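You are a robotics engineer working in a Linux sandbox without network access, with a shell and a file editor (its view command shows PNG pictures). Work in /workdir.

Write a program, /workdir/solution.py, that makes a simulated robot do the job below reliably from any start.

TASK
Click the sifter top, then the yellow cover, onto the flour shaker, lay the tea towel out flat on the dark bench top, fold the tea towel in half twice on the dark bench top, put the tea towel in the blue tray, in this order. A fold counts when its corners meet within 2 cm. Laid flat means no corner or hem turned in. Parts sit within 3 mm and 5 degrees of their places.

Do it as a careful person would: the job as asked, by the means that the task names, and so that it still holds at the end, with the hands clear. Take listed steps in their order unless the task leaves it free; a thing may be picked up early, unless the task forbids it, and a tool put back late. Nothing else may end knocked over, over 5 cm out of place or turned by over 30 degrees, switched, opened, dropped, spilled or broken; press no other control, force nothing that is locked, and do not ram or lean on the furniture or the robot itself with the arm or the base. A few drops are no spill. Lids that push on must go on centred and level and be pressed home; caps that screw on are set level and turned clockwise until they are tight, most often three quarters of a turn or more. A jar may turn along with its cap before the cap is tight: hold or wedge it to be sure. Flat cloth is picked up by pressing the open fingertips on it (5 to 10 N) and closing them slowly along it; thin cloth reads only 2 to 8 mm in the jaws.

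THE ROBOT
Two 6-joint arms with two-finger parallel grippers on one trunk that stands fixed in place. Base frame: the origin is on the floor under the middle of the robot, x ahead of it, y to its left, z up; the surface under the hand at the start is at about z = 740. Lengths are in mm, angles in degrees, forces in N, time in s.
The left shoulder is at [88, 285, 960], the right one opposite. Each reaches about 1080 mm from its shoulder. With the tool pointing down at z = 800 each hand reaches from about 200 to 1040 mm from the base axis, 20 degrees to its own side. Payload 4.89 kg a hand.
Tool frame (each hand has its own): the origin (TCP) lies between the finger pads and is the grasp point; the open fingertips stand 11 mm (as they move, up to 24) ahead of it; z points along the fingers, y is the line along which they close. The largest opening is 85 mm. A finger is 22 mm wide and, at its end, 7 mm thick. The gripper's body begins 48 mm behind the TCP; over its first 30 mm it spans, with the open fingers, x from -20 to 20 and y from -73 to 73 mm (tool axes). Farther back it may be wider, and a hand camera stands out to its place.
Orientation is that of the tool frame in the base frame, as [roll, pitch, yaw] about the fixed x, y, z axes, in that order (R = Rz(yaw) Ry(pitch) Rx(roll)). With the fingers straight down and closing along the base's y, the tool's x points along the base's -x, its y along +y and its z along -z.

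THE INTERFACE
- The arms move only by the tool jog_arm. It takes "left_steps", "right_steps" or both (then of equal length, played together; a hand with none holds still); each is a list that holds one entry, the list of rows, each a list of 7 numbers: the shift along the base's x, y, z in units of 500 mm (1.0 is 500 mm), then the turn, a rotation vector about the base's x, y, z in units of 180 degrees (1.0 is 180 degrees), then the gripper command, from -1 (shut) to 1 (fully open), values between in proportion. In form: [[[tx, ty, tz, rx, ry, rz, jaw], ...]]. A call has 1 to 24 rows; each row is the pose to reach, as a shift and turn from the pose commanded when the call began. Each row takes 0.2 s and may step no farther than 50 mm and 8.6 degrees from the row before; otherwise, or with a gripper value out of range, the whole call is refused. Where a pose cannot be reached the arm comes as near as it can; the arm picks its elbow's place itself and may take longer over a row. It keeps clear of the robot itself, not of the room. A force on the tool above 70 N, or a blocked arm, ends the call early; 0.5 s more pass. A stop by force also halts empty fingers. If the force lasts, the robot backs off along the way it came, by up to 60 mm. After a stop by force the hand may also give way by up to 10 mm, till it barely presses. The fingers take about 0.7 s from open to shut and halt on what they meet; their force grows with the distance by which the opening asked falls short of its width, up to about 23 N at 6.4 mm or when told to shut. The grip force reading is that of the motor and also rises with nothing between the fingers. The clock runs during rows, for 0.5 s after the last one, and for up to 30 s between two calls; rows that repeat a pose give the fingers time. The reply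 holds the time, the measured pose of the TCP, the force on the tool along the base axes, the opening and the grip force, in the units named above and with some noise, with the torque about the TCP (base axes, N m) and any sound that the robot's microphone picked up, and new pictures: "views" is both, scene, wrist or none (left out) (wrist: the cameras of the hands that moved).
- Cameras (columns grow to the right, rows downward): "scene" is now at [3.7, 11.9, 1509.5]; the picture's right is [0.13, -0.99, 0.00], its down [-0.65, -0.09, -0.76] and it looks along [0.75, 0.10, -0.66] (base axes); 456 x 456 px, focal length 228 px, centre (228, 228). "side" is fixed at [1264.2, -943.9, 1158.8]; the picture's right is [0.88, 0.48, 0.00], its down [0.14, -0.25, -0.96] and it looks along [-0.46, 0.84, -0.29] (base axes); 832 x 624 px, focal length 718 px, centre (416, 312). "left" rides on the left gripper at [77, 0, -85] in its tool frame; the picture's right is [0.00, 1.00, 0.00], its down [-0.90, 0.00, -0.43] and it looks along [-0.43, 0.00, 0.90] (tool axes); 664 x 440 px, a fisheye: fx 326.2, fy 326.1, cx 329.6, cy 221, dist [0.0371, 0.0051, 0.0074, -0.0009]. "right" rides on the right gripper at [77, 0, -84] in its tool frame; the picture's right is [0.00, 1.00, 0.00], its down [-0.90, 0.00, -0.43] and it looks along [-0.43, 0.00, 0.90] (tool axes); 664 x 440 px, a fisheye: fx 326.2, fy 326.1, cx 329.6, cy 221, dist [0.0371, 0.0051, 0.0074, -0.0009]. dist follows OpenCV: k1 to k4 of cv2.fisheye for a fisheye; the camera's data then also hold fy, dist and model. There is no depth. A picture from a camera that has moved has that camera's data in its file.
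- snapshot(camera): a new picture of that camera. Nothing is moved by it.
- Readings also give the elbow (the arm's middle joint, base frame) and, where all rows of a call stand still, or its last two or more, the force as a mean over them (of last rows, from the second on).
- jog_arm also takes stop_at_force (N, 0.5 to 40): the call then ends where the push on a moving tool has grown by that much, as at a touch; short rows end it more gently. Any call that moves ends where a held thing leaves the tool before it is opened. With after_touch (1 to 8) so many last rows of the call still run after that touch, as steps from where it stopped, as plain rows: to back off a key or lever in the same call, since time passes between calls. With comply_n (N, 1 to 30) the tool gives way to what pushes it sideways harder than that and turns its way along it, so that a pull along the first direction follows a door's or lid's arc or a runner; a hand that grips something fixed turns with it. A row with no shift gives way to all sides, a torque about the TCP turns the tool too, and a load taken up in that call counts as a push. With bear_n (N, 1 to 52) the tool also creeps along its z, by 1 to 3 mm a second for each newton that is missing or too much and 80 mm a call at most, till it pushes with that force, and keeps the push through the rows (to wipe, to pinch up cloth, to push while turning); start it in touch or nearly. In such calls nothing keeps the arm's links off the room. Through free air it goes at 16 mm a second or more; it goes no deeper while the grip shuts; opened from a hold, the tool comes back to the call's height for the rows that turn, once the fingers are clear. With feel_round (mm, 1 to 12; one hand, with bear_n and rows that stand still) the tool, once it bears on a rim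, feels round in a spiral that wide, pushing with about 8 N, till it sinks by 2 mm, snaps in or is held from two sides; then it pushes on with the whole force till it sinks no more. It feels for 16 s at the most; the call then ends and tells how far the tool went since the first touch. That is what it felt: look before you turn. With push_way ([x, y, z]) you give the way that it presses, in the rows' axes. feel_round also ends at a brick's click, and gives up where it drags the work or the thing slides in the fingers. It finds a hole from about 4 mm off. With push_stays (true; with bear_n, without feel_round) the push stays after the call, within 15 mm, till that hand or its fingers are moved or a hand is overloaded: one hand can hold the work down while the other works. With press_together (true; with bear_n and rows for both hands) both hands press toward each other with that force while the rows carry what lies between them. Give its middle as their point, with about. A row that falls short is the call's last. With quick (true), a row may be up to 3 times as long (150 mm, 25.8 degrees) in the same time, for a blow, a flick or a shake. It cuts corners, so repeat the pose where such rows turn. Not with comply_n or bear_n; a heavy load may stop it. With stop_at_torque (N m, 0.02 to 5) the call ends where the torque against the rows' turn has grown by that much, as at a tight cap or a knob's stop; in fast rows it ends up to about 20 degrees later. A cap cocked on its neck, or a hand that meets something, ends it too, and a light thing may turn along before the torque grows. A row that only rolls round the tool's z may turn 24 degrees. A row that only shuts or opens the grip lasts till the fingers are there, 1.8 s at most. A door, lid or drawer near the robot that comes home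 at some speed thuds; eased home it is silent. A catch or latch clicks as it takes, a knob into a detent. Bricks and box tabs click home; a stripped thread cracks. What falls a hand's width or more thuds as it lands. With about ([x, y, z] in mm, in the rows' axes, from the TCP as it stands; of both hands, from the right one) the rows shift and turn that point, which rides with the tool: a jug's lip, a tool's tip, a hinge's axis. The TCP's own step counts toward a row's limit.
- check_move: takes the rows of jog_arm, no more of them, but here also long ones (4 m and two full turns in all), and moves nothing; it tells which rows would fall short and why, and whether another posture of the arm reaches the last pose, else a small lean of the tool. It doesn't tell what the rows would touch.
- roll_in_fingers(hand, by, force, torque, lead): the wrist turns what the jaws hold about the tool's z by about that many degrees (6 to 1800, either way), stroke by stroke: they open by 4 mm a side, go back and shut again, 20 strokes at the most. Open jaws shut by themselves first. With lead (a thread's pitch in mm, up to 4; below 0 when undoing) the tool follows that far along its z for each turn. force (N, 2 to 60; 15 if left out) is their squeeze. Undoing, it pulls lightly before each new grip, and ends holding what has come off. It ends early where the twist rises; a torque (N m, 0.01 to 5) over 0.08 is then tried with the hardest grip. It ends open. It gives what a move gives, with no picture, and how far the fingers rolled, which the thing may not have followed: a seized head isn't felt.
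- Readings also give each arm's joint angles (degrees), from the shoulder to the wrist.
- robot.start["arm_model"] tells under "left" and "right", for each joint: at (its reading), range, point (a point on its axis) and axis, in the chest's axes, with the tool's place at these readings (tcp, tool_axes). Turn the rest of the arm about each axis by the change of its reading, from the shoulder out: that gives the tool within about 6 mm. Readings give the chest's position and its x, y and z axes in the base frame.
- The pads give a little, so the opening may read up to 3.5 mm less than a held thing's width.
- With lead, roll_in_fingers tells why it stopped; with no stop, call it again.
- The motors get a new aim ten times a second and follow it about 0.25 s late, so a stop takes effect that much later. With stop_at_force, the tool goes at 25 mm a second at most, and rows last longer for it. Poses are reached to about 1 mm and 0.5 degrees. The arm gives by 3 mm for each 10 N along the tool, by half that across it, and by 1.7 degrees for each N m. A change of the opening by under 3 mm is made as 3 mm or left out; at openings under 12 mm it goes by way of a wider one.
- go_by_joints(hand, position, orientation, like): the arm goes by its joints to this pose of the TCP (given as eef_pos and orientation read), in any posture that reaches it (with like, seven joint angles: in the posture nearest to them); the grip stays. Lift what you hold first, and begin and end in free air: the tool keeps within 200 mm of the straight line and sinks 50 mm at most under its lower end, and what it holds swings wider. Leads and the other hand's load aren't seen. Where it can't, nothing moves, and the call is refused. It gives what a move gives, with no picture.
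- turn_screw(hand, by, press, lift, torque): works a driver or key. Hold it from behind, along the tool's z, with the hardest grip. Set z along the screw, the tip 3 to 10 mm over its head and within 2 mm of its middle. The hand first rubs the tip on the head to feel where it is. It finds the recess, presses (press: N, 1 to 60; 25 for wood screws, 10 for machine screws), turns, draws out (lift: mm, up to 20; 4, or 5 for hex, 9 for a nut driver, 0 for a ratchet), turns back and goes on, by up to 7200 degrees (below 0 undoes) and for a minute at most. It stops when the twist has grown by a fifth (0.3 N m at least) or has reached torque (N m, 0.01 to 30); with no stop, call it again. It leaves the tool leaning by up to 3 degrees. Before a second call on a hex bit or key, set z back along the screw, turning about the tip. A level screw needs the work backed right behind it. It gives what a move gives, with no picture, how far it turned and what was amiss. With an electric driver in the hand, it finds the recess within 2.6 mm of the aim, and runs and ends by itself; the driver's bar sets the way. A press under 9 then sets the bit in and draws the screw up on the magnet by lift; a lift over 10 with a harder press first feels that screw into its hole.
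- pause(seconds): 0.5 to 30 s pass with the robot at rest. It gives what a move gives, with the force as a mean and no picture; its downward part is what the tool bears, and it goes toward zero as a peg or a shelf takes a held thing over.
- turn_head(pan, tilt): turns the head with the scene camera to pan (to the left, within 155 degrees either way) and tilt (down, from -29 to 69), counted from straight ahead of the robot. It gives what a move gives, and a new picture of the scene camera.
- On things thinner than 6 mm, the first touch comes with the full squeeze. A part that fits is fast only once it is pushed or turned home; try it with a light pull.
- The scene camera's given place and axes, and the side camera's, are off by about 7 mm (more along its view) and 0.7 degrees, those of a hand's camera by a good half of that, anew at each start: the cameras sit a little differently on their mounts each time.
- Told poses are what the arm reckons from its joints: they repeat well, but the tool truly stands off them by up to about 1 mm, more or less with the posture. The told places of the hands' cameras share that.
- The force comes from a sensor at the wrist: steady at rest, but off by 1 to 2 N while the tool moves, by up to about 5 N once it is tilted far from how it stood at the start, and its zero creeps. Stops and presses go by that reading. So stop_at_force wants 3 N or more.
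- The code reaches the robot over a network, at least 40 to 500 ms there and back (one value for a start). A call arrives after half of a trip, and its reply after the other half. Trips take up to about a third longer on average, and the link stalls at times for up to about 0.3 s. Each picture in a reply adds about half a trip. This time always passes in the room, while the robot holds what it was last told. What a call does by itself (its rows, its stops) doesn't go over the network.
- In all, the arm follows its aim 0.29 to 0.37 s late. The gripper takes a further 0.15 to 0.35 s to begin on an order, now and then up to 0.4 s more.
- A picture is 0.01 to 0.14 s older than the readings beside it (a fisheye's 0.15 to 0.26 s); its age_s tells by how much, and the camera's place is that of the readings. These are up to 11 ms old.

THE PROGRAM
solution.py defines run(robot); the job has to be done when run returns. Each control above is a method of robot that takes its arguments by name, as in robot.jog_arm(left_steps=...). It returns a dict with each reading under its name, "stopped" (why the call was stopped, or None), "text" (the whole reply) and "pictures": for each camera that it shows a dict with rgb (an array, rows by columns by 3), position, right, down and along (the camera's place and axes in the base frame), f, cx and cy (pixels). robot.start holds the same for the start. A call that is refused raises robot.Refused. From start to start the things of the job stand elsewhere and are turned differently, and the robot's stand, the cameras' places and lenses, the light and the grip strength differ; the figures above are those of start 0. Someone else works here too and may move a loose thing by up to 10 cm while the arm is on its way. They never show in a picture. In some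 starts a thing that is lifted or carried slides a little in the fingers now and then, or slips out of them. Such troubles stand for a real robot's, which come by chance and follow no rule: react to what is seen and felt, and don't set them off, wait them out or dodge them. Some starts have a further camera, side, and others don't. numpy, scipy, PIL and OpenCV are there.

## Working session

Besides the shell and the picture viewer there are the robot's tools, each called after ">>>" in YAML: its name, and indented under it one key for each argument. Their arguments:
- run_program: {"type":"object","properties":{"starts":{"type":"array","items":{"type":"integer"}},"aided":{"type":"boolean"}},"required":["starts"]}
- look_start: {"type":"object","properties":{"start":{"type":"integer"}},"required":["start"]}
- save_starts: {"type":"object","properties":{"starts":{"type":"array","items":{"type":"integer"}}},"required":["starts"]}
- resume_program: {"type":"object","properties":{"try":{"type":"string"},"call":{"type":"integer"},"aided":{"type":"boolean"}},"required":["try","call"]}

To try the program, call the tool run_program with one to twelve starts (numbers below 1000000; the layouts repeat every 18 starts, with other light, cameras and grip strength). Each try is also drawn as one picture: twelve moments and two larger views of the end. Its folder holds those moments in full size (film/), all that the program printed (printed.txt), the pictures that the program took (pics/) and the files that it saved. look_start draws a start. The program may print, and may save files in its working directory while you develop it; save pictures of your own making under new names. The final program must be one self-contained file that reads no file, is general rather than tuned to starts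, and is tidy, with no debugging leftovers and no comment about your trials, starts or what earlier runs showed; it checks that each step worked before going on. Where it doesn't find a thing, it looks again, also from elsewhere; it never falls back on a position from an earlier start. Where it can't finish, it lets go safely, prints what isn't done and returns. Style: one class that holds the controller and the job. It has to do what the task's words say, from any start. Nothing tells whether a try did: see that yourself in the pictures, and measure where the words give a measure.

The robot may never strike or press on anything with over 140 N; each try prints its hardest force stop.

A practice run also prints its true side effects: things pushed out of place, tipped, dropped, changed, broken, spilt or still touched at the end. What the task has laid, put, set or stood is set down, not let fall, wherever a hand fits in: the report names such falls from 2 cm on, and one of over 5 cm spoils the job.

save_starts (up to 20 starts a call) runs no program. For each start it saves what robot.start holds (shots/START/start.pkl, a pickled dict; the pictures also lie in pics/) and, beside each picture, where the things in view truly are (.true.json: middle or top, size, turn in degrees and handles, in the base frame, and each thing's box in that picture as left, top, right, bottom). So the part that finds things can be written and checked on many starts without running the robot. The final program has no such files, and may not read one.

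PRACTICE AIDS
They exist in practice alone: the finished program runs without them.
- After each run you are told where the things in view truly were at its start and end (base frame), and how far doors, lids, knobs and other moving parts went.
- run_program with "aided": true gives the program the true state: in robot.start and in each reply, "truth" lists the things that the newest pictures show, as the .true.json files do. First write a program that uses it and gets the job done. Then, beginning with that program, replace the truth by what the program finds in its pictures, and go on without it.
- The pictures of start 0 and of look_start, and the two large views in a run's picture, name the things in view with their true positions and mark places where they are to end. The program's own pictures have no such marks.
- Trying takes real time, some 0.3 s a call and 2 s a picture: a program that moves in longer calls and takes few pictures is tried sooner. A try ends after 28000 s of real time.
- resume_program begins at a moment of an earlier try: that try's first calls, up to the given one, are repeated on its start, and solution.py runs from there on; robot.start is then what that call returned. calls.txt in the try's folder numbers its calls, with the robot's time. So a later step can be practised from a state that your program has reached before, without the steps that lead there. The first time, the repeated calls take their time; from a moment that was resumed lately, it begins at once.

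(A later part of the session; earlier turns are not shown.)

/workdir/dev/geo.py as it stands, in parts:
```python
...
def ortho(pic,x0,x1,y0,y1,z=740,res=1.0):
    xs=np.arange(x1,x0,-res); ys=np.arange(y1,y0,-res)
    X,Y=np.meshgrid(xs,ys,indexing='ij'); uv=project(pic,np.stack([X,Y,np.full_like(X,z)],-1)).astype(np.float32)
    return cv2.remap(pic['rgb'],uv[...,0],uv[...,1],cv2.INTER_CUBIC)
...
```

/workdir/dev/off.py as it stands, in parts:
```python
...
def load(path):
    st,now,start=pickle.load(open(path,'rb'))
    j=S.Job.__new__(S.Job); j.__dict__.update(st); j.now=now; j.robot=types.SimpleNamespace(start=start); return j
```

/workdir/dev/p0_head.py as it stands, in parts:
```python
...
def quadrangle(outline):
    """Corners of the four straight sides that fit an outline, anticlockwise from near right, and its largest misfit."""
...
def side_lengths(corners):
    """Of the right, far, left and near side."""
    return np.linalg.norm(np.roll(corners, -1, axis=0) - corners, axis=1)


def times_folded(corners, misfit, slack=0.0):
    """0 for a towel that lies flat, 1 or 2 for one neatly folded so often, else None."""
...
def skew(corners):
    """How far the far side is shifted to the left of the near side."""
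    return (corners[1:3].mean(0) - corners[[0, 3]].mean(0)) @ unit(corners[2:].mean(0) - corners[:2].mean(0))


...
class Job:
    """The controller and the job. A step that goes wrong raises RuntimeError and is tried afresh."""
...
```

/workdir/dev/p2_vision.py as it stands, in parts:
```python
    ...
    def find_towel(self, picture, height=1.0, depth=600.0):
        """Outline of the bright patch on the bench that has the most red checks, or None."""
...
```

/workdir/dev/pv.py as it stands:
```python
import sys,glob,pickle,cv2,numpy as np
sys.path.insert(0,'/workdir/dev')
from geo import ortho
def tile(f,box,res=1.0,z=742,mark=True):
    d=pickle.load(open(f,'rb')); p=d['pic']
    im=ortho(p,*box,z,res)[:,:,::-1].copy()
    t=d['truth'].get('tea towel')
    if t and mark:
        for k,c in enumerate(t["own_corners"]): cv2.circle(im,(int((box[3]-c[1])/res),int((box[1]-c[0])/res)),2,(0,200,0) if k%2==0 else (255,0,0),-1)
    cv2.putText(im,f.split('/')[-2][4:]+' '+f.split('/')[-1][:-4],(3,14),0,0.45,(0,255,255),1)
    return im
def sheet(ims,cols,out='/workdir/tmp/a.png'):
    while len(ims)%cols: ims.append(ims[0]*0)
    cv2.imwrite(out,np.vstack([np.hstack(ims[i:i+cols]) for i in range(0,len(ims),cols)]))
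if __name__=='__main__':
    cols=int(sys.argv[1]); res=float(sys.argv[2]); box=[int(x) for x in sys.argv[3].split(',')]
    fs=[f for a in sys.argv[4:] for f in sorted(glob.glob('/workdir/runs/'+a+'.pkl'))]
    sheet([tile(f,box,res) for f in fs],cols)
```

View /workdir/tmp/a.png

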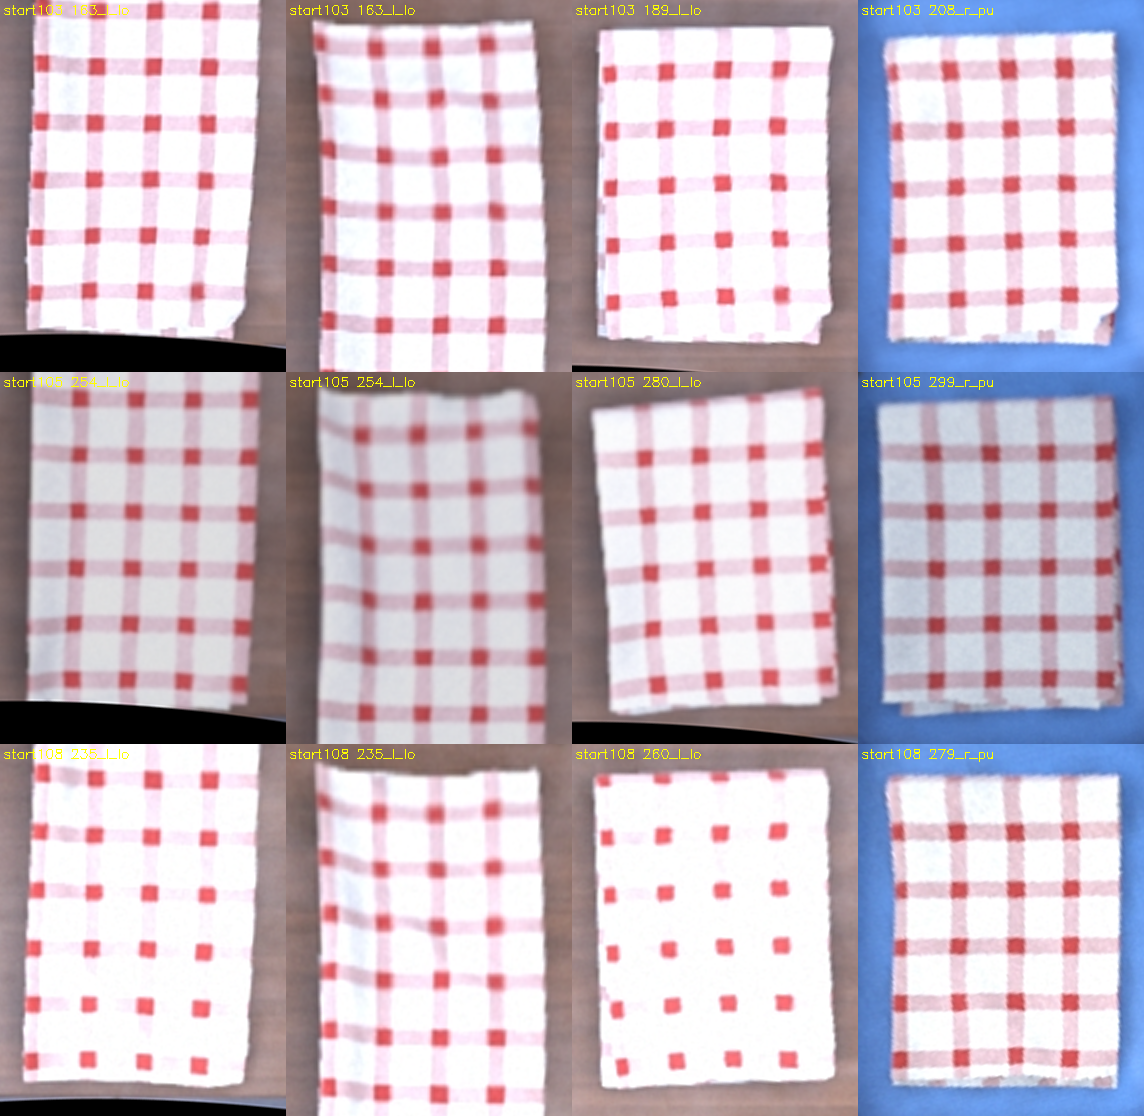

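```bash
cd /workdir/dev; cat > f4.py <<'EOF'
import sys,glob,pickle,re,cv2,numpy as np
from geo import ortho
sys.path.insert(0,'/workdir'); import solution as S
rows=[]
for a in sys.argv[1:]:
    r,ns=a.split(':'); d='/workdir/runs/'+r
    for n in ns.split(','):
        f=glob.glob(d+'/%03d_*.pkl'%int(n))[0]; D=pickle.load(open(f,'rb')); j=S.Job.__new__(S.Job); j.__dict__.update(D['state'])
        o=j.find_towel(D['pic'],1); c,m=S.quadrangle(o); gaps=np.linalg.norm(c[:,None]-o,axis=2).min(1)
        print(r,n,S.side_lengths(c).round(),m.round(1),gaps.round(1),round(S.skew(c)))
        ims=[]
        for k in range(4):
            x,y=c[k].astype(int); x+=(15,-15,-15,15)[k]; y+=(15,15,-15,-15)[k]
            im=ortho(D['pic'],x-35,x+35,y-35,y+35,741,0.5)[:,:,::-1].copy(); cv2.putText(im,'%s %s c%d'%(r[9:],n,k),(3,12),0,0.4,(0,255,0),1); ims.append(im)
        rows.append(np.hstack(ims))
if len(rows)%2: rows.append(rows[0]*0)
cv2.imwrite('/workdir/tmp/a.png',np.vstack([np.hstack([rows[i],rows[i][:,:8]*0,rows[i+1]]) for i in range(0,len(rows),2)]))
EOF
python3 f4.py 069_start103:137,147 069_start105:213,223,238,238 069_start108:200,210,219,219 069_start106:177,196
```

```text
069_start103 137 [313. 428. 315. 435.] 9.1 [2.  9.1 3.  3.5] 3
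069_start103 147 [313. 427. 315. 435.] 4.5 [2.7 3.5 3.  3.9] 2
069_start105 213 [313. 437. 318. 434.] 12.0 [ 4.4 12.   3.1  1. ] 5
069_start105 223 [314. 437. 316. 435.] 16.2 [ 4.1 16.2  1.2  1.3] 2
069_start105 238 [305. 433. 311. 436.] 4.2 [3.  1.1 4.2 1.9] 6
069_start105 238 [305. 433. 311. 436.] 4.2 [3.  1.1 4.2 1.9] 6
069_start108 200 [315. 433. 314. 431.] 16.9 [16.9  4.5  1.5  0.7] -8
069_start108 210 [315. 432. 314. 433.] 4.2 [4.2 4.2 0.6 0.9] -7
069_start108 219 [315. 436. 318. 435.] 4.2 [1.  4.2 0.6 0.5] 2
069_start108 219 [315. 436. 318. 435.] 4.2 [1.  4.2 0.6 0.5] 2
069_start106 177 [314. 428. 313. 438.] 9.3 [3.3 5.2 9.3 4.6] -6
069_start106 196 [316. 428. 311. 439.] 6.3 [2.2 6.3 2.  6. ] -2
```

View /workdir/tmp/a.png

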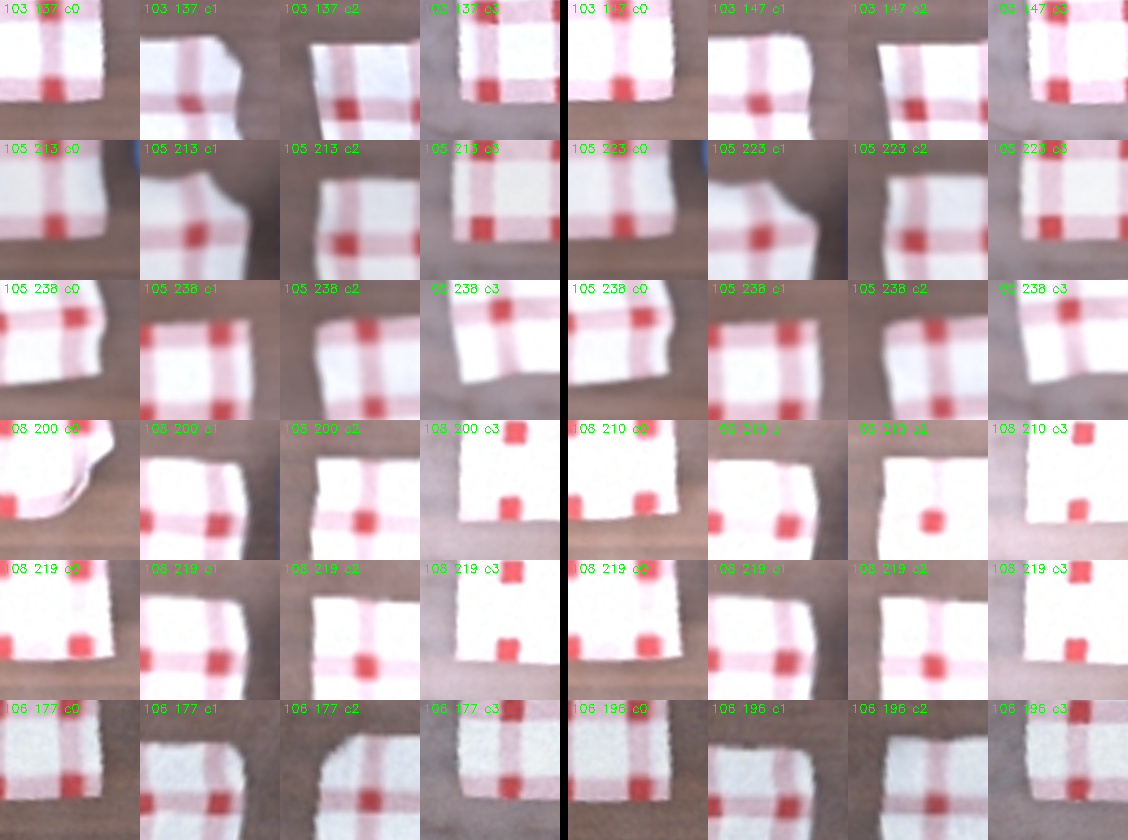

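```bash
cd /workdir/dev; ls ../runs/069_start103 | grep -v -E 'pkl|jpg'; cat > st5.py <<'EOF'
import glob,re,os,itertools,numpy as np,json
for d in sorted(glob.glob('/workdir/runs/0[4-9]*_start*')):
    if not os.path.exists(d+'/notes.txt'): continue
    L=open(d+'/notes.txt').read().splitlines()
    if not any(l.startswith('tray') for l in L) or not any('stage0' in l for l in L): continue
    seq=[]; g=[]
    for l in L:
        t=l.split()[0]
        if t=='hem': seq.append('F' if l.split()[4]=='-1' else 'N')
        elif t=='ear': seq.append('e%s:%s'%tuple(l.split()[3:5]))
        elif t=='turned': seq.append('T')
        elif t=='trail': seq=['S']
        elif t in('look','tray'):
            k=l.split()[3]
            if k=='0': seq.append('0'); g=[]
            m=re.search(r'gaps (\[.*\])',l)
            if m and (k in '12' or t=='tray'):
                v=eval(m.group(1)); g.append(v[1] if k=='1' else v[-1])
    print(d[14:],' '.join(seq[-8:]),g)
EOF
python3 st5.py
```

```text
calls.txt
film
film.png
log.txt
notes.txt
pics
printed.txt
solution.py
060_start37 S F F N F 0 [11, 12, 10]
060_start39 S F 0 [8, 7, 8]
060_start41 S F F 0 0 [7, 7, 7]
060_start42 S F 0 [7, 10, 9]
060_start47 S F 0 0 [11, 12, 12]
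067_start44 S F F 0 [10, 13, 10]
067_start54 S F 0 [16, 9, 6]
067_start57 S F e2:20 0 0 [19, 16, 11]
067_start58 S F e1:15 T F 0 [7, 11, 11]
067_start59 S F e2:13 T F 0 0 [10, 12, 11]
067_start60 S F T F 0 [13, 9, 9]
067_start62 S F 0 [6, 7, 9]
067_start63 S F e1:8 e2:12 0 [18, 9, 12]
069_start100 S F N F 0 []
069_start101 S F e1:11 T F 0 []
069_start102 S F e1:13 e2:15 T F 0 0 []
069_start103 S F e1:9 0 []
069_start104 S F 0 []
069_start105 S F N F e1:12 T 0 []
069_start106 S F N F e2:9 0 0 []
069_start107 S F e2:10 e3:11 T F 0 []
069_start108 S F e0:17 0 0 []
069_start109 S F N F T F 0 []
069_start110 S F 0 0 []
069_start111 S F 0 0 []
```

```bash
cd /workdir/dev; grep -E 'shift_shaker|set_down|seat_lid|press_home|take_part' ../runs/069_start107/log.txt | cut -c1-210 | grep -v snapshot
```

```text
9 t=15.4 take_part>locate>travel {} | l [698.7, 410.3, 895.4] F[0.1, -0.1, 0.2] w85.2 g0.0 
11 t=17.6 click_on>take_part>travel {} | l [655.0, 409.3, 836.6] F[0.0, -0.1, 0.9] w78.4 g0.1 
13 t=21.9 <lambda>>click_on>take_part {'stop_at_force': 8} | l [654.2, 409.0, 761.6] F[-0.1, 0.0, 0.8] w78.4 g0.0 
14 t=24.0 click_on>take_part>set_jaws {} | l [654.2, 409.0, 761.7] F[0.1, 0.4, 0.4] w59.7 g42.7 
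15 t=25.4 <lambda>>click_on>seat_lid {} | l [653.5, 409.4, 895.0] F[0.3, 0.0, 0.1] w59.7 g42.9 
16 t=27.6 seat_lid>locate>travel {} | l [795.8, 367.1, 911.5] F[-0.3, 0.1, 0.0] w59.7 g42.7 
18 t=29.3 <lambda>>click_on>seat_lid {} | l [754.8, 362.5, 875.4] F[0.5, 0.4, 0.6] w59.7 g42.6 
19 t=31.7 <lambda>>click_on>seat_lid {'stop_at_force': 5} | l [754.7, 362.1, 842.9] F[-0.6, -0.3, 2.0] w59.7 g43.0 ["stopped in row 8 (left hand): the force on the tool changed by as much as was asked; the comm
20 t=33.0 click_on>seat_lid>press {'bear_n': 17, 'push_way': [0, 0, -1]} | l [754.5, 362.4, 841.6] F[-4.1, 0.5, 14.9] w59.7 g42.6 ['heard: snap']
22 t=36.0 <lambda>>click_on>press_home {} | l [753.9, 362.2, 892.1] F[0.2, -0.2, 0.5] w78.4 g0.0 
23 t=37.8 click_on>press_home>set_jaws {} | l [753.8, 362.2, 892.2] F[-0.1, 0.2, 0.4] w0.0 g34.7 
24 t=39.9 <lambda>>click_on>press_home {'stop_at_force': 5} | l [754.3, 362.2, 865.5] F[-0.2, 0.4, 1.2] w0.0 g33.3 ["stopped in row 7 (left hand): the force on the tool changed by as much as was asked; the comm
25 t=41.3 click_on>press_home>press {'bear_n': 30, 'push_way': [0, 0, -1]} | l [754.4, 362.3, 865.3] F[-3.3, -0.9, 28.1] w0.0 g33.5 
26 t=42.4 <lambda>>click_on>press_home {} | l [753.1, 363.2, 890.5] F[0.0, -0.3, 0.8] w0.0 g34.5 
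27 t=44.6 take_part>locate>travel {} | l [718.3, 505.7, 893.6] F[-0.2, 0.1, 0.5] w0.0 g35.0 
29 t=46.8 click_on>take_part>travel {} | l [673.8, 506.2, 837.1] F[-0.1, 0.5, 0.5] w73.6 g0.0 
31 t=51.1 <lambda>>click_on>take_part {'stop_at_force': 8} | l [674.2, 505.8, 763.4] F[0.3, -0.3, 0.4] w73.6 g0.0 
32 t=53.2 click_on>take_part>set_jaws {} | l [674.2, 505.8, 763.7] F[0.4, -0.2, 0.6] w55.3 g42.7 
33 t=54.6 <lambda>>click_on>seat_lid {} | l [674.1, 505.9, 895.7] F[0.2, 0.5, -0.2] w55.3 g42.3 
34 t=57.0 seat_lid>locate>travel {} | l [799.3, 362.2, 916.4] F[-0.5, -0.2, 0.4] w54.4 g40.9 
36 t=58.7 <lambda>>click_on>seat_lid {} | l [755.5, 363.3, 890.3] F[0.4, -0.2, 0.7] w54.4 g41.6 
37 t=61.1 <lambda>>click_on>seat_lid {'stop_at_force': 5} | l [755.8, 362.9, 859.0] F[0.2, 0.0, 2.1] w54.4 g41.6 ["stopped in row 8 (left hand): the force on the tool changed by as much as was asked; the comman
38 t=62.5 click_on>seat_lid>press {'bear_n': 17, 'push_way': [0, 0, -1]} | l [756.3, 362.8, 857.6] F[-2.7, 0.1, 15.7] w54.4 g41.3 ['heard: snap']
40 t=65.6 <lambda>>click_on>press_home {} | l [755.2, 362.5, 898.6] F[-0.1, 0.1, 0.2] w78.4 g0.1 
41 t=67.4 click_on>press_home>set_jaws {} | l [755.2, 362.4, 898.6] F[-0.1, 0.0, 0.3] w0.0 g34.2 
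42 t=69.6 <lambda>>click_on>press_home {'stop_at_force': 5} | l [755.2, 362.5, 871.8] F[0.3, 0.5, 1.5] w0.0 g32.9 ["stopped in row 7 (left hand): the force on the tool changed by as much as was asked; the comma
43 t=70.9 click_on>press_home>press {'bear_n': 30, 'push_way': [0, 0, -1]} | l [755.1, 362.7, 871.5] F[-2.2, -1.1, 26.5] w0.0 g33.0 
44 t=71.9 <lambda>>click_on>press_home {} | l [754.7, 363.0, 896.5] F[0.1, 0.3, 0.1] w0.0 g34.7 
47 t=75.5 take_part>locate>travel {} | l [799.3, 363.1, 916.9] F[0.5, 0.0, 0.3] w0.0 g34.4 
49 t=78.8 shift_shaker>take_part>travel {} | l [750.8, 360.2, 912.2] F[-0.1, 0.2, 0.6] w78.0 g0.0 
51 t=83.0 clear_bench>shift_shaker>take_part {'stop_at_force': 8} | l [751.6, 360.3, 837.1] F[-0.4, 0.2, 0.5] w78.0 g0.1 
52 t=85.2 shift_shaker>take_part>set_jaws {} | l [751.6, 360.3, 837.4] F[-0.4, 0.2, 0.7] w59.7 g42.9 
53 t=88.5 persist>clear_bench>shift_shaker {} | l [923.9, 568.3, 843.3] F[-0.6, 0.3, -0.4] w59.7 g42.6 
54 t=89.9 clear_bench>shift_shaker>set_down {'stop_at_force': 4} | l [924.2, 569.6, 837.4] F[-0.3, 0.2, 0.8] w59.7 g42.6 ["stopped in row 3 (left hand): the force on the tool changed by as much as was asked; th
55 t=91.2 set_down>let_go>set_jaws {} | l [924.2, 569.7, 837.4] F[0.0, 0.4, 1.1] w78.4 g0.1 
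56 t=92.4 clear_bench>shift_shaker>set_down {} | l [924.0, 569.1, 887.6] F[-0.5, 0.8, 0.3] w78.4 g0.0 
259 t=534.2 take_part>locate>travel {} | l [963.7, 570.8, 922.0] F[0.1, -0.2, 0.6] w85.2 g0.2 
261 t=537.2 shift_shaker>take_part>travel {} | l [924.3, 567.7, 911.9] F[0.1, -0.3, 0.7] w78.4 g0.0 
263 t=541.5 return_shaker>shift_shaker>take_part {'stop_at_force': 8} | l [924.3, 569.2, 837.2] F[-0.2, 0.2, 0.9] w78.4 g0.1 
264 t=543.6 shift_shaker>take_part>set_jaws {} | l [924.3, 569.2, 837.6] F[-0.5, 0.3, 3.6] w59.7 g42.5 
265 t=547.0 persist>return_shaker>shift_shaker {} | l [750.1, 359.8, 844.8] F[-0.1, 1.6, 4.3] w55.9 g39.3 
266 t=548.1 return_shaker>shift_shaker>set_down {'stop_at_force': 4} | l [750.1, 359.8, 844.7] F[0.0, 0.7, 1.6] w55.9 g38.6 ["stopped in row 2 (left hand): the force on the tool changed by as much as was asked;
267 t=549.5 set_down>let_go>set_jaws {} | l [750.2, 359.8, 844.7] F[0.0, 0.2, 1.0] w78.4 g0.0 
268 t=550.6 return_shaker>shift_shaker>set_down {} | l [750.8, 359.9, 894.5] F[0.5, 0.4, 0.3] w78.4 g0.1 
271 t=555.1 take_part>locate>travel {} | l [813.1, 377.3, 916.9] F[0.4, -0.5, 0.3] w78.4 g0.2 
273 t=557.2 shift_shaker>take_part>travel {} | l [767.0, 378.2, 910.4] F[0.3, -0.4, 0.2] w78.4 g0.1 
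275 t=561.5 return_shaker>shift_shaker>take_part {'stop_at_force': 8} | l [768.4, 378.1, 834.6] F[-0.1, -0.4, 0.6] w78.4 g0.1 
276 t=563.7 shift_shaker>take_part>set_jaws {} | l [768.4, 377.9, 834.0] F[-0.1, -0.3, 0.9] w59.7 g42.5 
277 t=565.3 persist>return_shaker>shift_shaker {} | l [754.7, 363.5, 839.7] F[0.6, -0.2, -0.8] w59.7 g42.3 
278 t=566.6 return_shaker>shift_shaker>set_down {'stop_at_force': 4} | l [754.8, 363.3, 833.9] F[0.5, 0.1, 0.9] w59.7 g42.2 ["stopped in row 3 (left hand): the force on the tool changed by as much as was asked;
279 t=568.0 set_down>let_go>set_jaws {} | l [754.8, 363.2, 833.9] F[0.5, -0.2, 0.5] w78.0 g0.1 
280 t=569.1 return_shaker>shift_shaker>set_down {} | l [754.5, 363.6, 884.0] F[-0.1, -0.7, -0.1] w78.0 g0.0 
```

```bash
cd /workdir/dev; grep -E 'shift_shaker|set_down|seat_lid' ../runs/069_start105/log.txt | cut -c1-150 | grep -v -E 'snapshot|travel'; echo; grep -E 'seat_lid|press_home|put_part|set_down' ../runs/069_start109/log.txt | cut -c1-330 | grep -v -E 'snapshot' | head -24; echo;  grep -h -E 'shift_shaker \{\}' ../runs/06[079]_*/log.txt | grep -v set_down | awk '{print $(NF-1)}' | tr '\n' ' '
```

```text
15 t=23.1 <lambda>>click_on>seat_lid {} | l [735.1, 458.6, 894.5] F[0.4, 0.3, -1.0] w58.4 g25.6 
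18 t=26.4 <lambda>>click_on>seat_lid {} | l [710.6, 326.8, 873.9] F[0.4, -0.2, -0.3] w58.4 g25.7 
19 t=28.6 <lambda>>click_on>seat_lid {'stop_at_force': 5} | l [710.4, 327.1, 845.5] F[-0.3, -0.1, 1.2] w58.4 g25.7 ["stopped in row 8 (left hand): the
20 t=29.8 click_on>seat_lid>press {'bear_n': 17, 'push_way': [0, 0, -1]} | l [710.4, 327.2, 844.5] F[-3.5, 0.7, 14.7] w58.8 g25.7 ['heard: snap']
44 t=68.0 <lambda>>click_on>seat_lid {} | l [771.6, 555.1, 895.4] F[0.2, 0.1, -0.6] w54.8 g25.2 
47 t=72.1 <lambda>>click_on>seat_lid {} | l [710.2, 327.3, 889.9] F[-0.5, -0.1, -0.7] w54.8 g24.5 
48 t=74.3 <lambda>>click_on>seat_lid {'stop_at_force': 5} | l [710.3, 326.0, 858.8] F[-0.4, 0.4, 1.4] w54.8 g24.9 ["stopped in row 8 (left hand): the 
49 t=75.6 click_on>seat_lid>press {'bear_n': 17, 'push_way': [0, 0, -1]} | l [710.7, 326.1, 857.4] F[-3.4, 0.8, 14.8] w54.8 g25.4 ['heard: snap']
62 t=96.4 clear_bench>shift_shaker>take_part {'stop_at_force': 8} | l [710.3, 324.9, 836.0] F[0.1, -0.4, 0.0] w77.9 g0.1 
63 t=98.5 shift_shaker>take_part>set_jaws {} | l [710.3, 324.9, 836.1] F[-0.1, -0.7, -0.2] w59.6 g25.6 
64 t=102.6 persist>clear_bench>shift_shaker {} | l [925.1, 672.0, 842.0] F[0.1, -0.2, -1.4] w59.6 g25.7 
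65 t=103.8 clear_bench>shift_shaker>set_down {'stop_at_force': 4} | l [925.4, 672.1, 836.0] F[0.1, -1.0, 0.5] w59.6 g26.0 ["stopped in row 3 (left han
66 t=105.1 set_down>let_go>set_jaws {} | l [925.4, 672.2, 836.0] F[0.2, -0.6, -0.2] w78.3 g0.3 
67 t=106.2 clear_bench>shift_shaker>set_down {} | l [925.5, 672.1, 885.5] F[0.1, -0.4, -0.4] w78.3 g0.0 
306 t=632.6 return_shaker>shift_shaker>take_part {'stop_at_force': 8} | l [926.9, 671.3, 836.3] F[0.4, -0.5, 0.1] w78.3 g0.0 
307 t=634.5 shift_shaker>take_part>set_jaws {} | l [926.9, 671.4, 836.5] F[0.0, -0.4, -0.2] w59.6 g25.9 
308 t=638.6 persist>return_shaker>shift_shaker {} | l [709.1, 323.7, 843.5] F[0.8, 0.0, 0.5] w59.2 g25.2 
309 t=639.6 return_shaker>shift_shaker>set_down {'stop_at_force': 4} | l [709.3, 323.8, 843.5] F[0.0, -0.7, 0.1] w59.2 g25.0 ["stopped in row 2 (left 
310 t=641.0 set_down>let_go>set_jaws {} | l [709.3, 323.8, 843.5] F[0.1, -0.5, -0.5] w78.3 g0.1 
311 t=642.1 return_shaker>shift_shaker>set_down {} | l [709.5, 323.8, 893.8] F[0.2, -0.5, -0.8] w78.3 g0.1 

15 t=26.5 <lambda>>click_on>seat_lid {} | l [690.4, 613.1, 895.1] F[0.2, -0.1, -0.5] w58.4 g39.8 
16 t=29.1 seat_lid>locate>travel {} | l [851.7, 442.3, 912.2] F[0.0, 0.6, -0.8] w58.4 g39.9 
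18 t=30.8 <lambda>>click_on>seat_lid {} | l [827.8, 399.3, 878.2] F[-0.2, -0.6, 0.1] w58.4 g39.8 
19 t=33.0 <lambda>>click_on>seat_lid {'stop_at_force': 5} | l [828.3, 399.5, 852.0] F[0.5, -0.6, -0.2] w58.4 g39.9 ["stopped in row 8 (left hand): the force on the tool changed by as much as was asked; the commanded pose now lies on the row's line, as far along as the tool got"]
20 t=34.3 click_on>seat_lid>press {'bear_n': 17, 'push_way': [0, 0, -1]} | l [829.4, 399.9, 848.1] F[0.4, 0.6, 13.5] w58.4 g39.5 
21 t=51.2 click_on>seat_lid>press {'bear_n': 17, 'push_way': [0, 0, -1], 'feel_round': 6} | l [829.8, 392.8, 847.9] F[0.6, 0.6, 7.0] w58.4 g39.8 ['the left tool went since the first touch: [0.7, -7.0, -0.3]']
24 t=56.9 let_part_go>put_part_back>travel {} | l [690.2, 612.9, 779.9] F[0.4, 0.1, 0.3] w58.4 g39.7 
25 t=58.6 let_part_go>put_part_back>set_down {'stop_at_force': 4} | l [691.3, 613.1, 766.4] F[0.1, -0.3, -0.4] w58.4 g39.4 ["stopped in row 5 (left hand): the force on the tool changed by as much as was asked; the commanded pose now lies on the row's line, as far along as the tool got"]
26 t=60.1 set_down>let_go>set_jaws {} | l [691.4, 613.0, 766.7] F[0.3, 0.0, 0.4] w78.0 g0.1 
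27 t=61.3 let_part_go>put_part_back>set_down {} | l [691.1, 613.0, 816.3] F[0.1, 0.8, 0.2] w78.0 g0.2 
38 t=79.1 <lambda>>click_on>seat_lid {} | l [695.1, 620.5, 895.7] F[-0.4, -0.3, -0.8] w58.4 g38.6 
39 t=81.6 seat_lid>locate>travel {} | l [854.4, 444.4, 912.0] F[-0.6, 0.0, -0.4] w58.4 g38.9 
41 t=83.4 <lambda>>click_on>seat_lid {} | l [825.4, 393.9, 879.5] F[-0.2, 0.4, -0.4] w58.4 g38.3 
42 t=85.7 <lambda>>click_on>seat_lid {'stop_at_force': 5} | l [825.5, 393.9, 846.4] F[-0.4, -0.2, -0.9] w58.4 g37.7 ['heard: snap', "stopped in row 8 (left hand): the force on the tool changed by as much as was asked; the commanded pose now lies on the row's line, as far along as the tool got"]
43 t=87.1 click_on>seat_lid>press {'bear_n': 17, 'push_way': [0, 0, -1]} | l [825.4, 393.9, 846.1] F[-2.8, 2.1, 15.8] w58.4 g38.6 
45 t=90.3 <lambda>>click_on>press_home {} | l [823.7, 391.7, 887.4] F[0.3, -0.4, -0.6] w78.0 g0.1 
46 t=92.0 click_on>press_home>set_jaws {} | l [823.8, 391.8, 887.8] F[-0.5, 0.1, -0.1] w0.0 g29.8 
47 t=94.0 <lambda>>click_on>press_home {'stop_at_force': 5} | l [823.7, 391.7, 868.2] F[-0.4, -0.9, 1.5] w0.0 g30.4 ["stopped in row 7 (left hand): the force on the tool changed by as much as was asked; the commanded pose now lies on the row's line, as far along as the tool got"]
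48 t=95.3 click_on>press_home>press {'bear_n': 30, 'push_way': [0, 0, -1]} | l [823.9, 391.5, 867.9] F[-4.5, -1.1, 28.5] w0.0 g29.6 
49 t=96.4 <lambda>>click_on>press_home {} | l [823.5, 392.8, 887.3] F[0.0, 0.3, 0.5] w0.0 g30.2 
56 t=109.0 <lambda>>click_on>seat_lid {} | l [743.8, 433.6, 895.4] F[0.1, 0.2, -0.4] w54.2 g39.2 
57 t=111.1 seat_lid>locate>travel {} | l [873.9, 400.3, 915.5] F[0.1, 0.2, 0.1] w54.2 g39.6 
59 t=112.6 <lambda>>click_on>seat_lid {} | l [829.4, 401.0, 890.4] F[0.5, 0.4, 0.4] w54.2 g39.3 
60 t=115.0 <lambda>>click_on>seat_lid {'stop_at_force': 5} | l [830.3, 400.7, 857.5] F[-0.4, 0.3, 1.0] w54.2 g39.3 ['heard: snap', "stopped in row 8 (left hand): the force on the tool changed by as much as was asked; the commanded pose now lies on the row's line, as far along as the tool got"]

w58.8 w58.8 w59.6 w58.9 w58.9 w59.5 w59.5 w58.4 w58.8 w59.6 w59.1 w58.9 w59.7 w59.7 w58.8 w58.8 w59.2 w59.2 w58.8 w58.8 w59.7 w59.7 w58.7 w58.7 w59.5 w59.5 w59.6 w59.6 w58.4 w58.3 w58.3 w59.7 w59.7 w59.5 w59.5 w59.1 w59.1 w59.6 w59.2 w59.7 w55.9 w59.7 w58.3 w58.3 w58.8 w58.8 w59.1 w59.1 w58.8 w58.8 
```

```bash
cd /workdir/dev; grep -E '#(16[1-9]|17[0-7]) ' ../runs/069_start101/notes.txt; grep -E '#(29[89]|30.|31[0-4]) ' ../runs/069_start104/notes.txt; python3 pv.py 4 1.8 560,1100,-100,420 '069_start101/161*' '069_start101/177*' '069_start104/298*' '069_start104/314*'; awk '$1>=166 && $1<=177' ../runs/069_start101/log.txt | cut -c1-220; awk '$1>=303 && $1<=314' ../runs/069_start104/log.txt | cut -c1-220
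```

```text
look #161 t334 0 [313,432,316,438] 6 -5 
pinch #166 t347 [19,36] [22,35] 
look #177 t371 None [454,164,431,153] 23 1 
look #298 t627 0 [316,436,317,438] 5 1 
pinch #303 t644 [24,26] [24,24] 
look #314 t667 None [447,154,436,159] 15 3 
166 t=347.0 work_on_towel>fold_once>pinch {} | l [763.0, 373.5, 770.5] F[0.7, -0.4, -0.1] w1.9 g36.1 | r [762.4, -20.3, 767.7] F[0.1, 0.4, 0.5] w2.2 g35.3 
167 t=348.2 work_on_towel>fold_once>pinch {} | l [762.7, 374.4, 780.3] F[1.0, -0.2, -0.5] w1.9 g36.1 | r [762.3, -20.3, 777.7] F[-0.2, 0.0, 0.2] w2.2 g35.9 
168 t=354.0 persist>work_on_towel>fold_once {} | l [961.4, 132.5, 957.6] F[-0.5, 0.5, 0.2] w1.9 g35.3 | r [613.7, -40.3, 960.2] F[0.6, -0.2, 0.7] w2.2 g36.2 
169 t=357.5 persist>work_on_towel>fold_once {} | l [991.4, -3.5, 926.0] F[-1.0, 0.6, 1.3] w1.5 g35.7 | r [604.6, -5.2, 930.4] F[0.6, 0.1, 0.7] w2.2 g36.1 
170 snapshot {'camera': 'side'} work_on_towel>fold_once>_shot
171 t=361.5 persist>work_on_towel>fold_once {} | l [994.9, 223.0, 770.1] F[-1.2, 0.3, 2.3] w1.5 g35.4 | r [604.9, 215.3, 774.3] F[0.2, -0.2, 0.9] w2.2 g35.3 
172 snapshot {'camera': 'side'} work_on_towel>fold_once>_shot
173 t=363.2 release>let_go>set_jaws {} | l [995.0, 222.8, 771.3] F[-0.9, 0.1, 4.3] w29.6 g0.1 | r [604.9, 215.0, 774.4] F[-0.1, -0.4, 1.0] w30.3 g0.1 
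174 t=364.6 work_on_towel>fold_once>release {} | l [995.5, 243.7, 869.0] F[-1.1, -0.2, 1.7] w29.6 g0.1 | r [605.1, 234.7, 874.2] F[-0.2, -0.1, 0.3] w30.3 g0.1 
175 t=368.2 persist>work_on_towel>look_at_towel {} | r [745.0, -318.5, 1090.1] F[0.3, 0.2, 1.0] w84.7 g0.2 
176 t=371.2 work_on_towel>look_at_towel>travel {} | l [766.9, 198.2, 1140.3] F[0.1, -0.5, 0.8] w85.1 g0.0 
177 snapshot {'camera': 'left'} look_at_towel>picture>picture
303 t=643.5 work_on_towel>fold_once>pinch {} | l [764.0, 407.9, 769.9] F[1.5, -0.4, -0.3] w2.4 g25.6 | r [757.7, 12.2, 767.8] F[0.5, -1.4, -1.3] w2.4 g24.5 
304 t=644.6 work_on_towel>fold_once>pinch {} | l [763.9, 408.0, 779.8] F[1.5, -0.5, -0.1] w2.4 g25.8 | r [757.8, 12.3, 777.9] F[0.7, -0.7, -1.1] w2.4 g24.6 
305 t=650.3 persist>work_on_towel>fold_once {} | l [954.4, 172.5, 957.4] F[2.3, 1.6, -0.8] w2.4 g26.0 | r [615.2, -22.7, 959.5] F[0.7, -0.9, -0.7] w2.4 g24.2 
306 t=653.8 persist>work_on_towel>fold_once {} | l [991.4, 12.0, 924.7] F[1.9, 2.1, -0.7] w2.4 g25.5 | r [602.1, 10.4, 929.6] F[0.9, -1.1, -0.1] w2.4 g24.9 
307 snapshot {'camera': 'side'} work_on_towel>fold_once>_shot
308 t=657.7 persist>work_on_towel>fold_once {} | l [995.3, 238.7, 771.9] F[1.5, 0.7, 2.9] w2.4 g25.5 | r [602.5, 229.7, 773.6] F[0.8, -2.0, 0.0] w2.4 g24.8 
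309 snapshot {'camera': 'side'} work_on_towel>fold_once>_shot
310 t=659.4 release>let_go>set_jaws {} | l [995.2, 238.7, 771.4] F[0.5, 1.0, 2.8] w30.0 g0.0 | r [602.4, 229.7, 773.8] F[0.7, -1.6, -0.3] w30.3 g0.0 
311 t=660.8 work_on_towel>fold_once>release {} | l [995.5, 258.6, 869.7] F[0.3, 2.2, -0.3] w30.3 g0.1 | r [602.2, 250.1, 873.9] F[0.5, -1.2, -0.9] w30.3 g0.0 
312 t=664.1 persist>work_on_towel>look_at_towel {} | r [744.9, -266.7, 1089.9] F[0.2, -0.9, -0.8] w85.2 g0.1 
313 t=667.1 work_on_towel>look_at_towel>travel {} | l [765.5, 250.7, 1140.6] F[0.0, -0.1, 0.3] w85.2 g0.0 
314 snapshot {'camera': 'left'} look_at_towel>picture>picture
```

View /workdir/tmp/a.png

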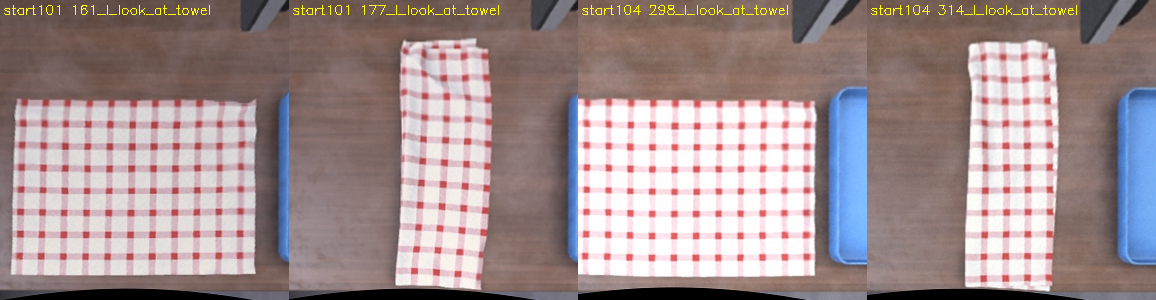

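```bash
cd /workdir/dev; cat > st6.py <<'EOF'
import glob,re,os,pickle,sys,numpy as np
sys.path.insert(0,'/workdir'); import solution as S
np.set_printoptions(precision=0,suppress=True)
for d in sorted(glob.glob('/workdir/runs/0[5-9]*_start*')):
    if not os.path.exists(d+'/notes.txt'): continue
    L=open(d+'/notes.txt').read().splitlines()
    if not any('stage0' in l for l in L): continue
    prev=None
    for l in L:
        t=l.split()[0]
        if t=='look':
            w=l.split(); n=int(w[1][1:])
            if prev=='laid':
                D=pickle.load(open(glob.glob(d+'/%03d_*.pkl'%n)[0],'rb')); j=S.Job.__new__(S.Job); j.__dict__.update(D['state'])
                o=j.find_towel(D['pic'],1); c,m=S.quadrangle(o); gaps=np.linalg.norm(c[:,None]-o,axis=2).min(1)
                if S.times_folded(c,m,5)==0:
                    tt=D['truth'].get('tea towel'); z=''
                    if tt:
                        T=np.array(tt['own_corners']); k=np.linalg.norm(c[:,None]-T[:,:2],axis=2).argmin(1); z=(T[k,2]-740,np.linalg.norm(c-T[k,:2],axis=1))
                    print(d[14:],n,w[3],S.side_lengths(c).round(),round(m,1),gaps.round(),*z)
        if t!='CHECKPOINT': prev=t
EOF
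python3 st6.py
```

```text
060_start37 293 0 [315. 433. 315. 436.] 4.0 [4. 3. 2. 3.] [4. 1. 1. 4.] [5. 2. 2. 4.]
060_start39 219 0 [316. 433. 313. 438.] 5.6 [6. 1. 3. 2.] [1. 1. 1. 1.] [4. 4. 4. 2.]
060_start40 134 0 [312. 431. 315. 436.] 4.7 [3. 1. 3. 3.] [8. 9. 1. 1.] [4. 5. 1. 2.]
060_start40 182 None [315. 423. 314. 438.] 4.7 [4. 3. 0. 3.] [1. 1. 4. 4.] [2. 3. 3. 1.]
060_start40 209 0 [315. 434. 315. 437.] 4.4 [2. 3. 2. 3.] [1. 1. 5. 4.] [2. 5. 3. 3.]
060_start41 133 None [308. 422. 311. 433.] 3.6 [1. 3. 1. 3.] [ 1.  1. 12.  1.] [2. 7. 4. 3.]
060_start41 161 0 [310. 428. 311. 435.] 5.3 [2. 4. 3. 3.] [1. 1. 3. 1.] [1. 6. 5. 1.]
060_start42 243 0 [313. 429. 313. 438.] 6.7 [1. 1. 7. 3.] [2. 5. 1. 3.] [3. 1. 4. 3.]
060_start47 243 0 [314. 434. 313. 434.] 6.5 [2. 6. 4. 2.] [ 1. 12.  2.  1.] [ 4. 11.  6.  4.]
060_start50 130 0 [313. 429. 315. 432.] 4.5 [3. 4. 2. 3.] [8. 1. 1. 1.] [6. 1. 1. 1.]
060_start51 175 None [311. 433. 312. 428.] 10.6 [ 1. 11.  7.  5.] [1. 1. 1. 4.] [ 2. 10.  8.  6.]
067_start44 295 0 [311. 434. 310. 433.] 7.8 [5. 8. 3. 2.] [1. 1. 5. 1.] [3. 8. 5. 6.]
067_start54 117 0 [314. 430. 315. 437.] 4.5 [4. 2. 2. 4.] [1. 1. 7. 2.] [2. 3. 6. 3.]
067_start55 312 None [313. 437. 316. 434.] 9.4 [1. 9. 5. 4.] [6. 1. 1. 1.] [ 1. 15.  4.  3.]
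067_start58 329 0 [315. 436. 317. 438.] 5.8 [2. 3. 6. 2.] [1. 5. 3. 1.] [2. 3. 5. 1.]
067_start59 216 0 [311. 436. 312. 431.] 10.7 [ 1. 11.  5.  1.] [5. 1. 7. 1.] [ 1. 11.  4.  4.]
067_start60 175 0 [315. 437. 315. 437.] 7.4 [2. 7. 2. 2.] [1. 1. 5. 1.] [1. 6. 4. 1.]
067_start62 163 0 [313. 433. 318. 436.] 8.7 [2. 4. 9. 5.] [4. 3. 1. 1.] [3. 4. 9. 4.]
067_start63 205 None [317. 435. 314. 435.] 11.7 [ 1.  8. 12.  5.] [1. 1. 1. 1.] [ 4.  9. 25.  7.]
069_start100 266 0 [314. 438. 317. 438.] 6.4 [4. 6. 4. 3.]
069_start101 161 0 [313. 432. 316. 438.] 6.0 [1. 0. 3. 2.]
069_start101 339 0 [319. 432. 316. 439.] 7.0 [3. 7. 3. 4.]
069_start102 191 0 [316. 431. 314. 437.] 5.0 [4. 5. 5. 2.]
069_start103 137 None [313. 428. 315. 435.] 9.1 [2. 9. 3. 4.]
069_start104 298 0 [316. 436. 317. 438.] 5.0 [3. 3. 3. 5.]
069_start104 573 0 [315. 429. 309. 440.] 8.6 [6. 5. 9. 3.]
069_start105 213 None [313. 437. 318. 434.] 12.0 [ 4. 12.  3.  1.]
069_start106 177 None [314. 428. 313. 438.] 9.3 [3. 5. 9. 5.]
069_start107 195 0 [313. 432. 316. 436.] 7.4 [3. 7. 7. 1.]
069_start109 237 0 [315. 436. 317. 436.] 4.1 [3. 4. 4. 3.]
069_start110 135 0 [314. 432. 314. 432.] 4.4 [3. 4. 2. 2.]
069_start111 147 0 [312. 428. 314. 434.] 7.0 [3. 5. 1. 7.]
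```

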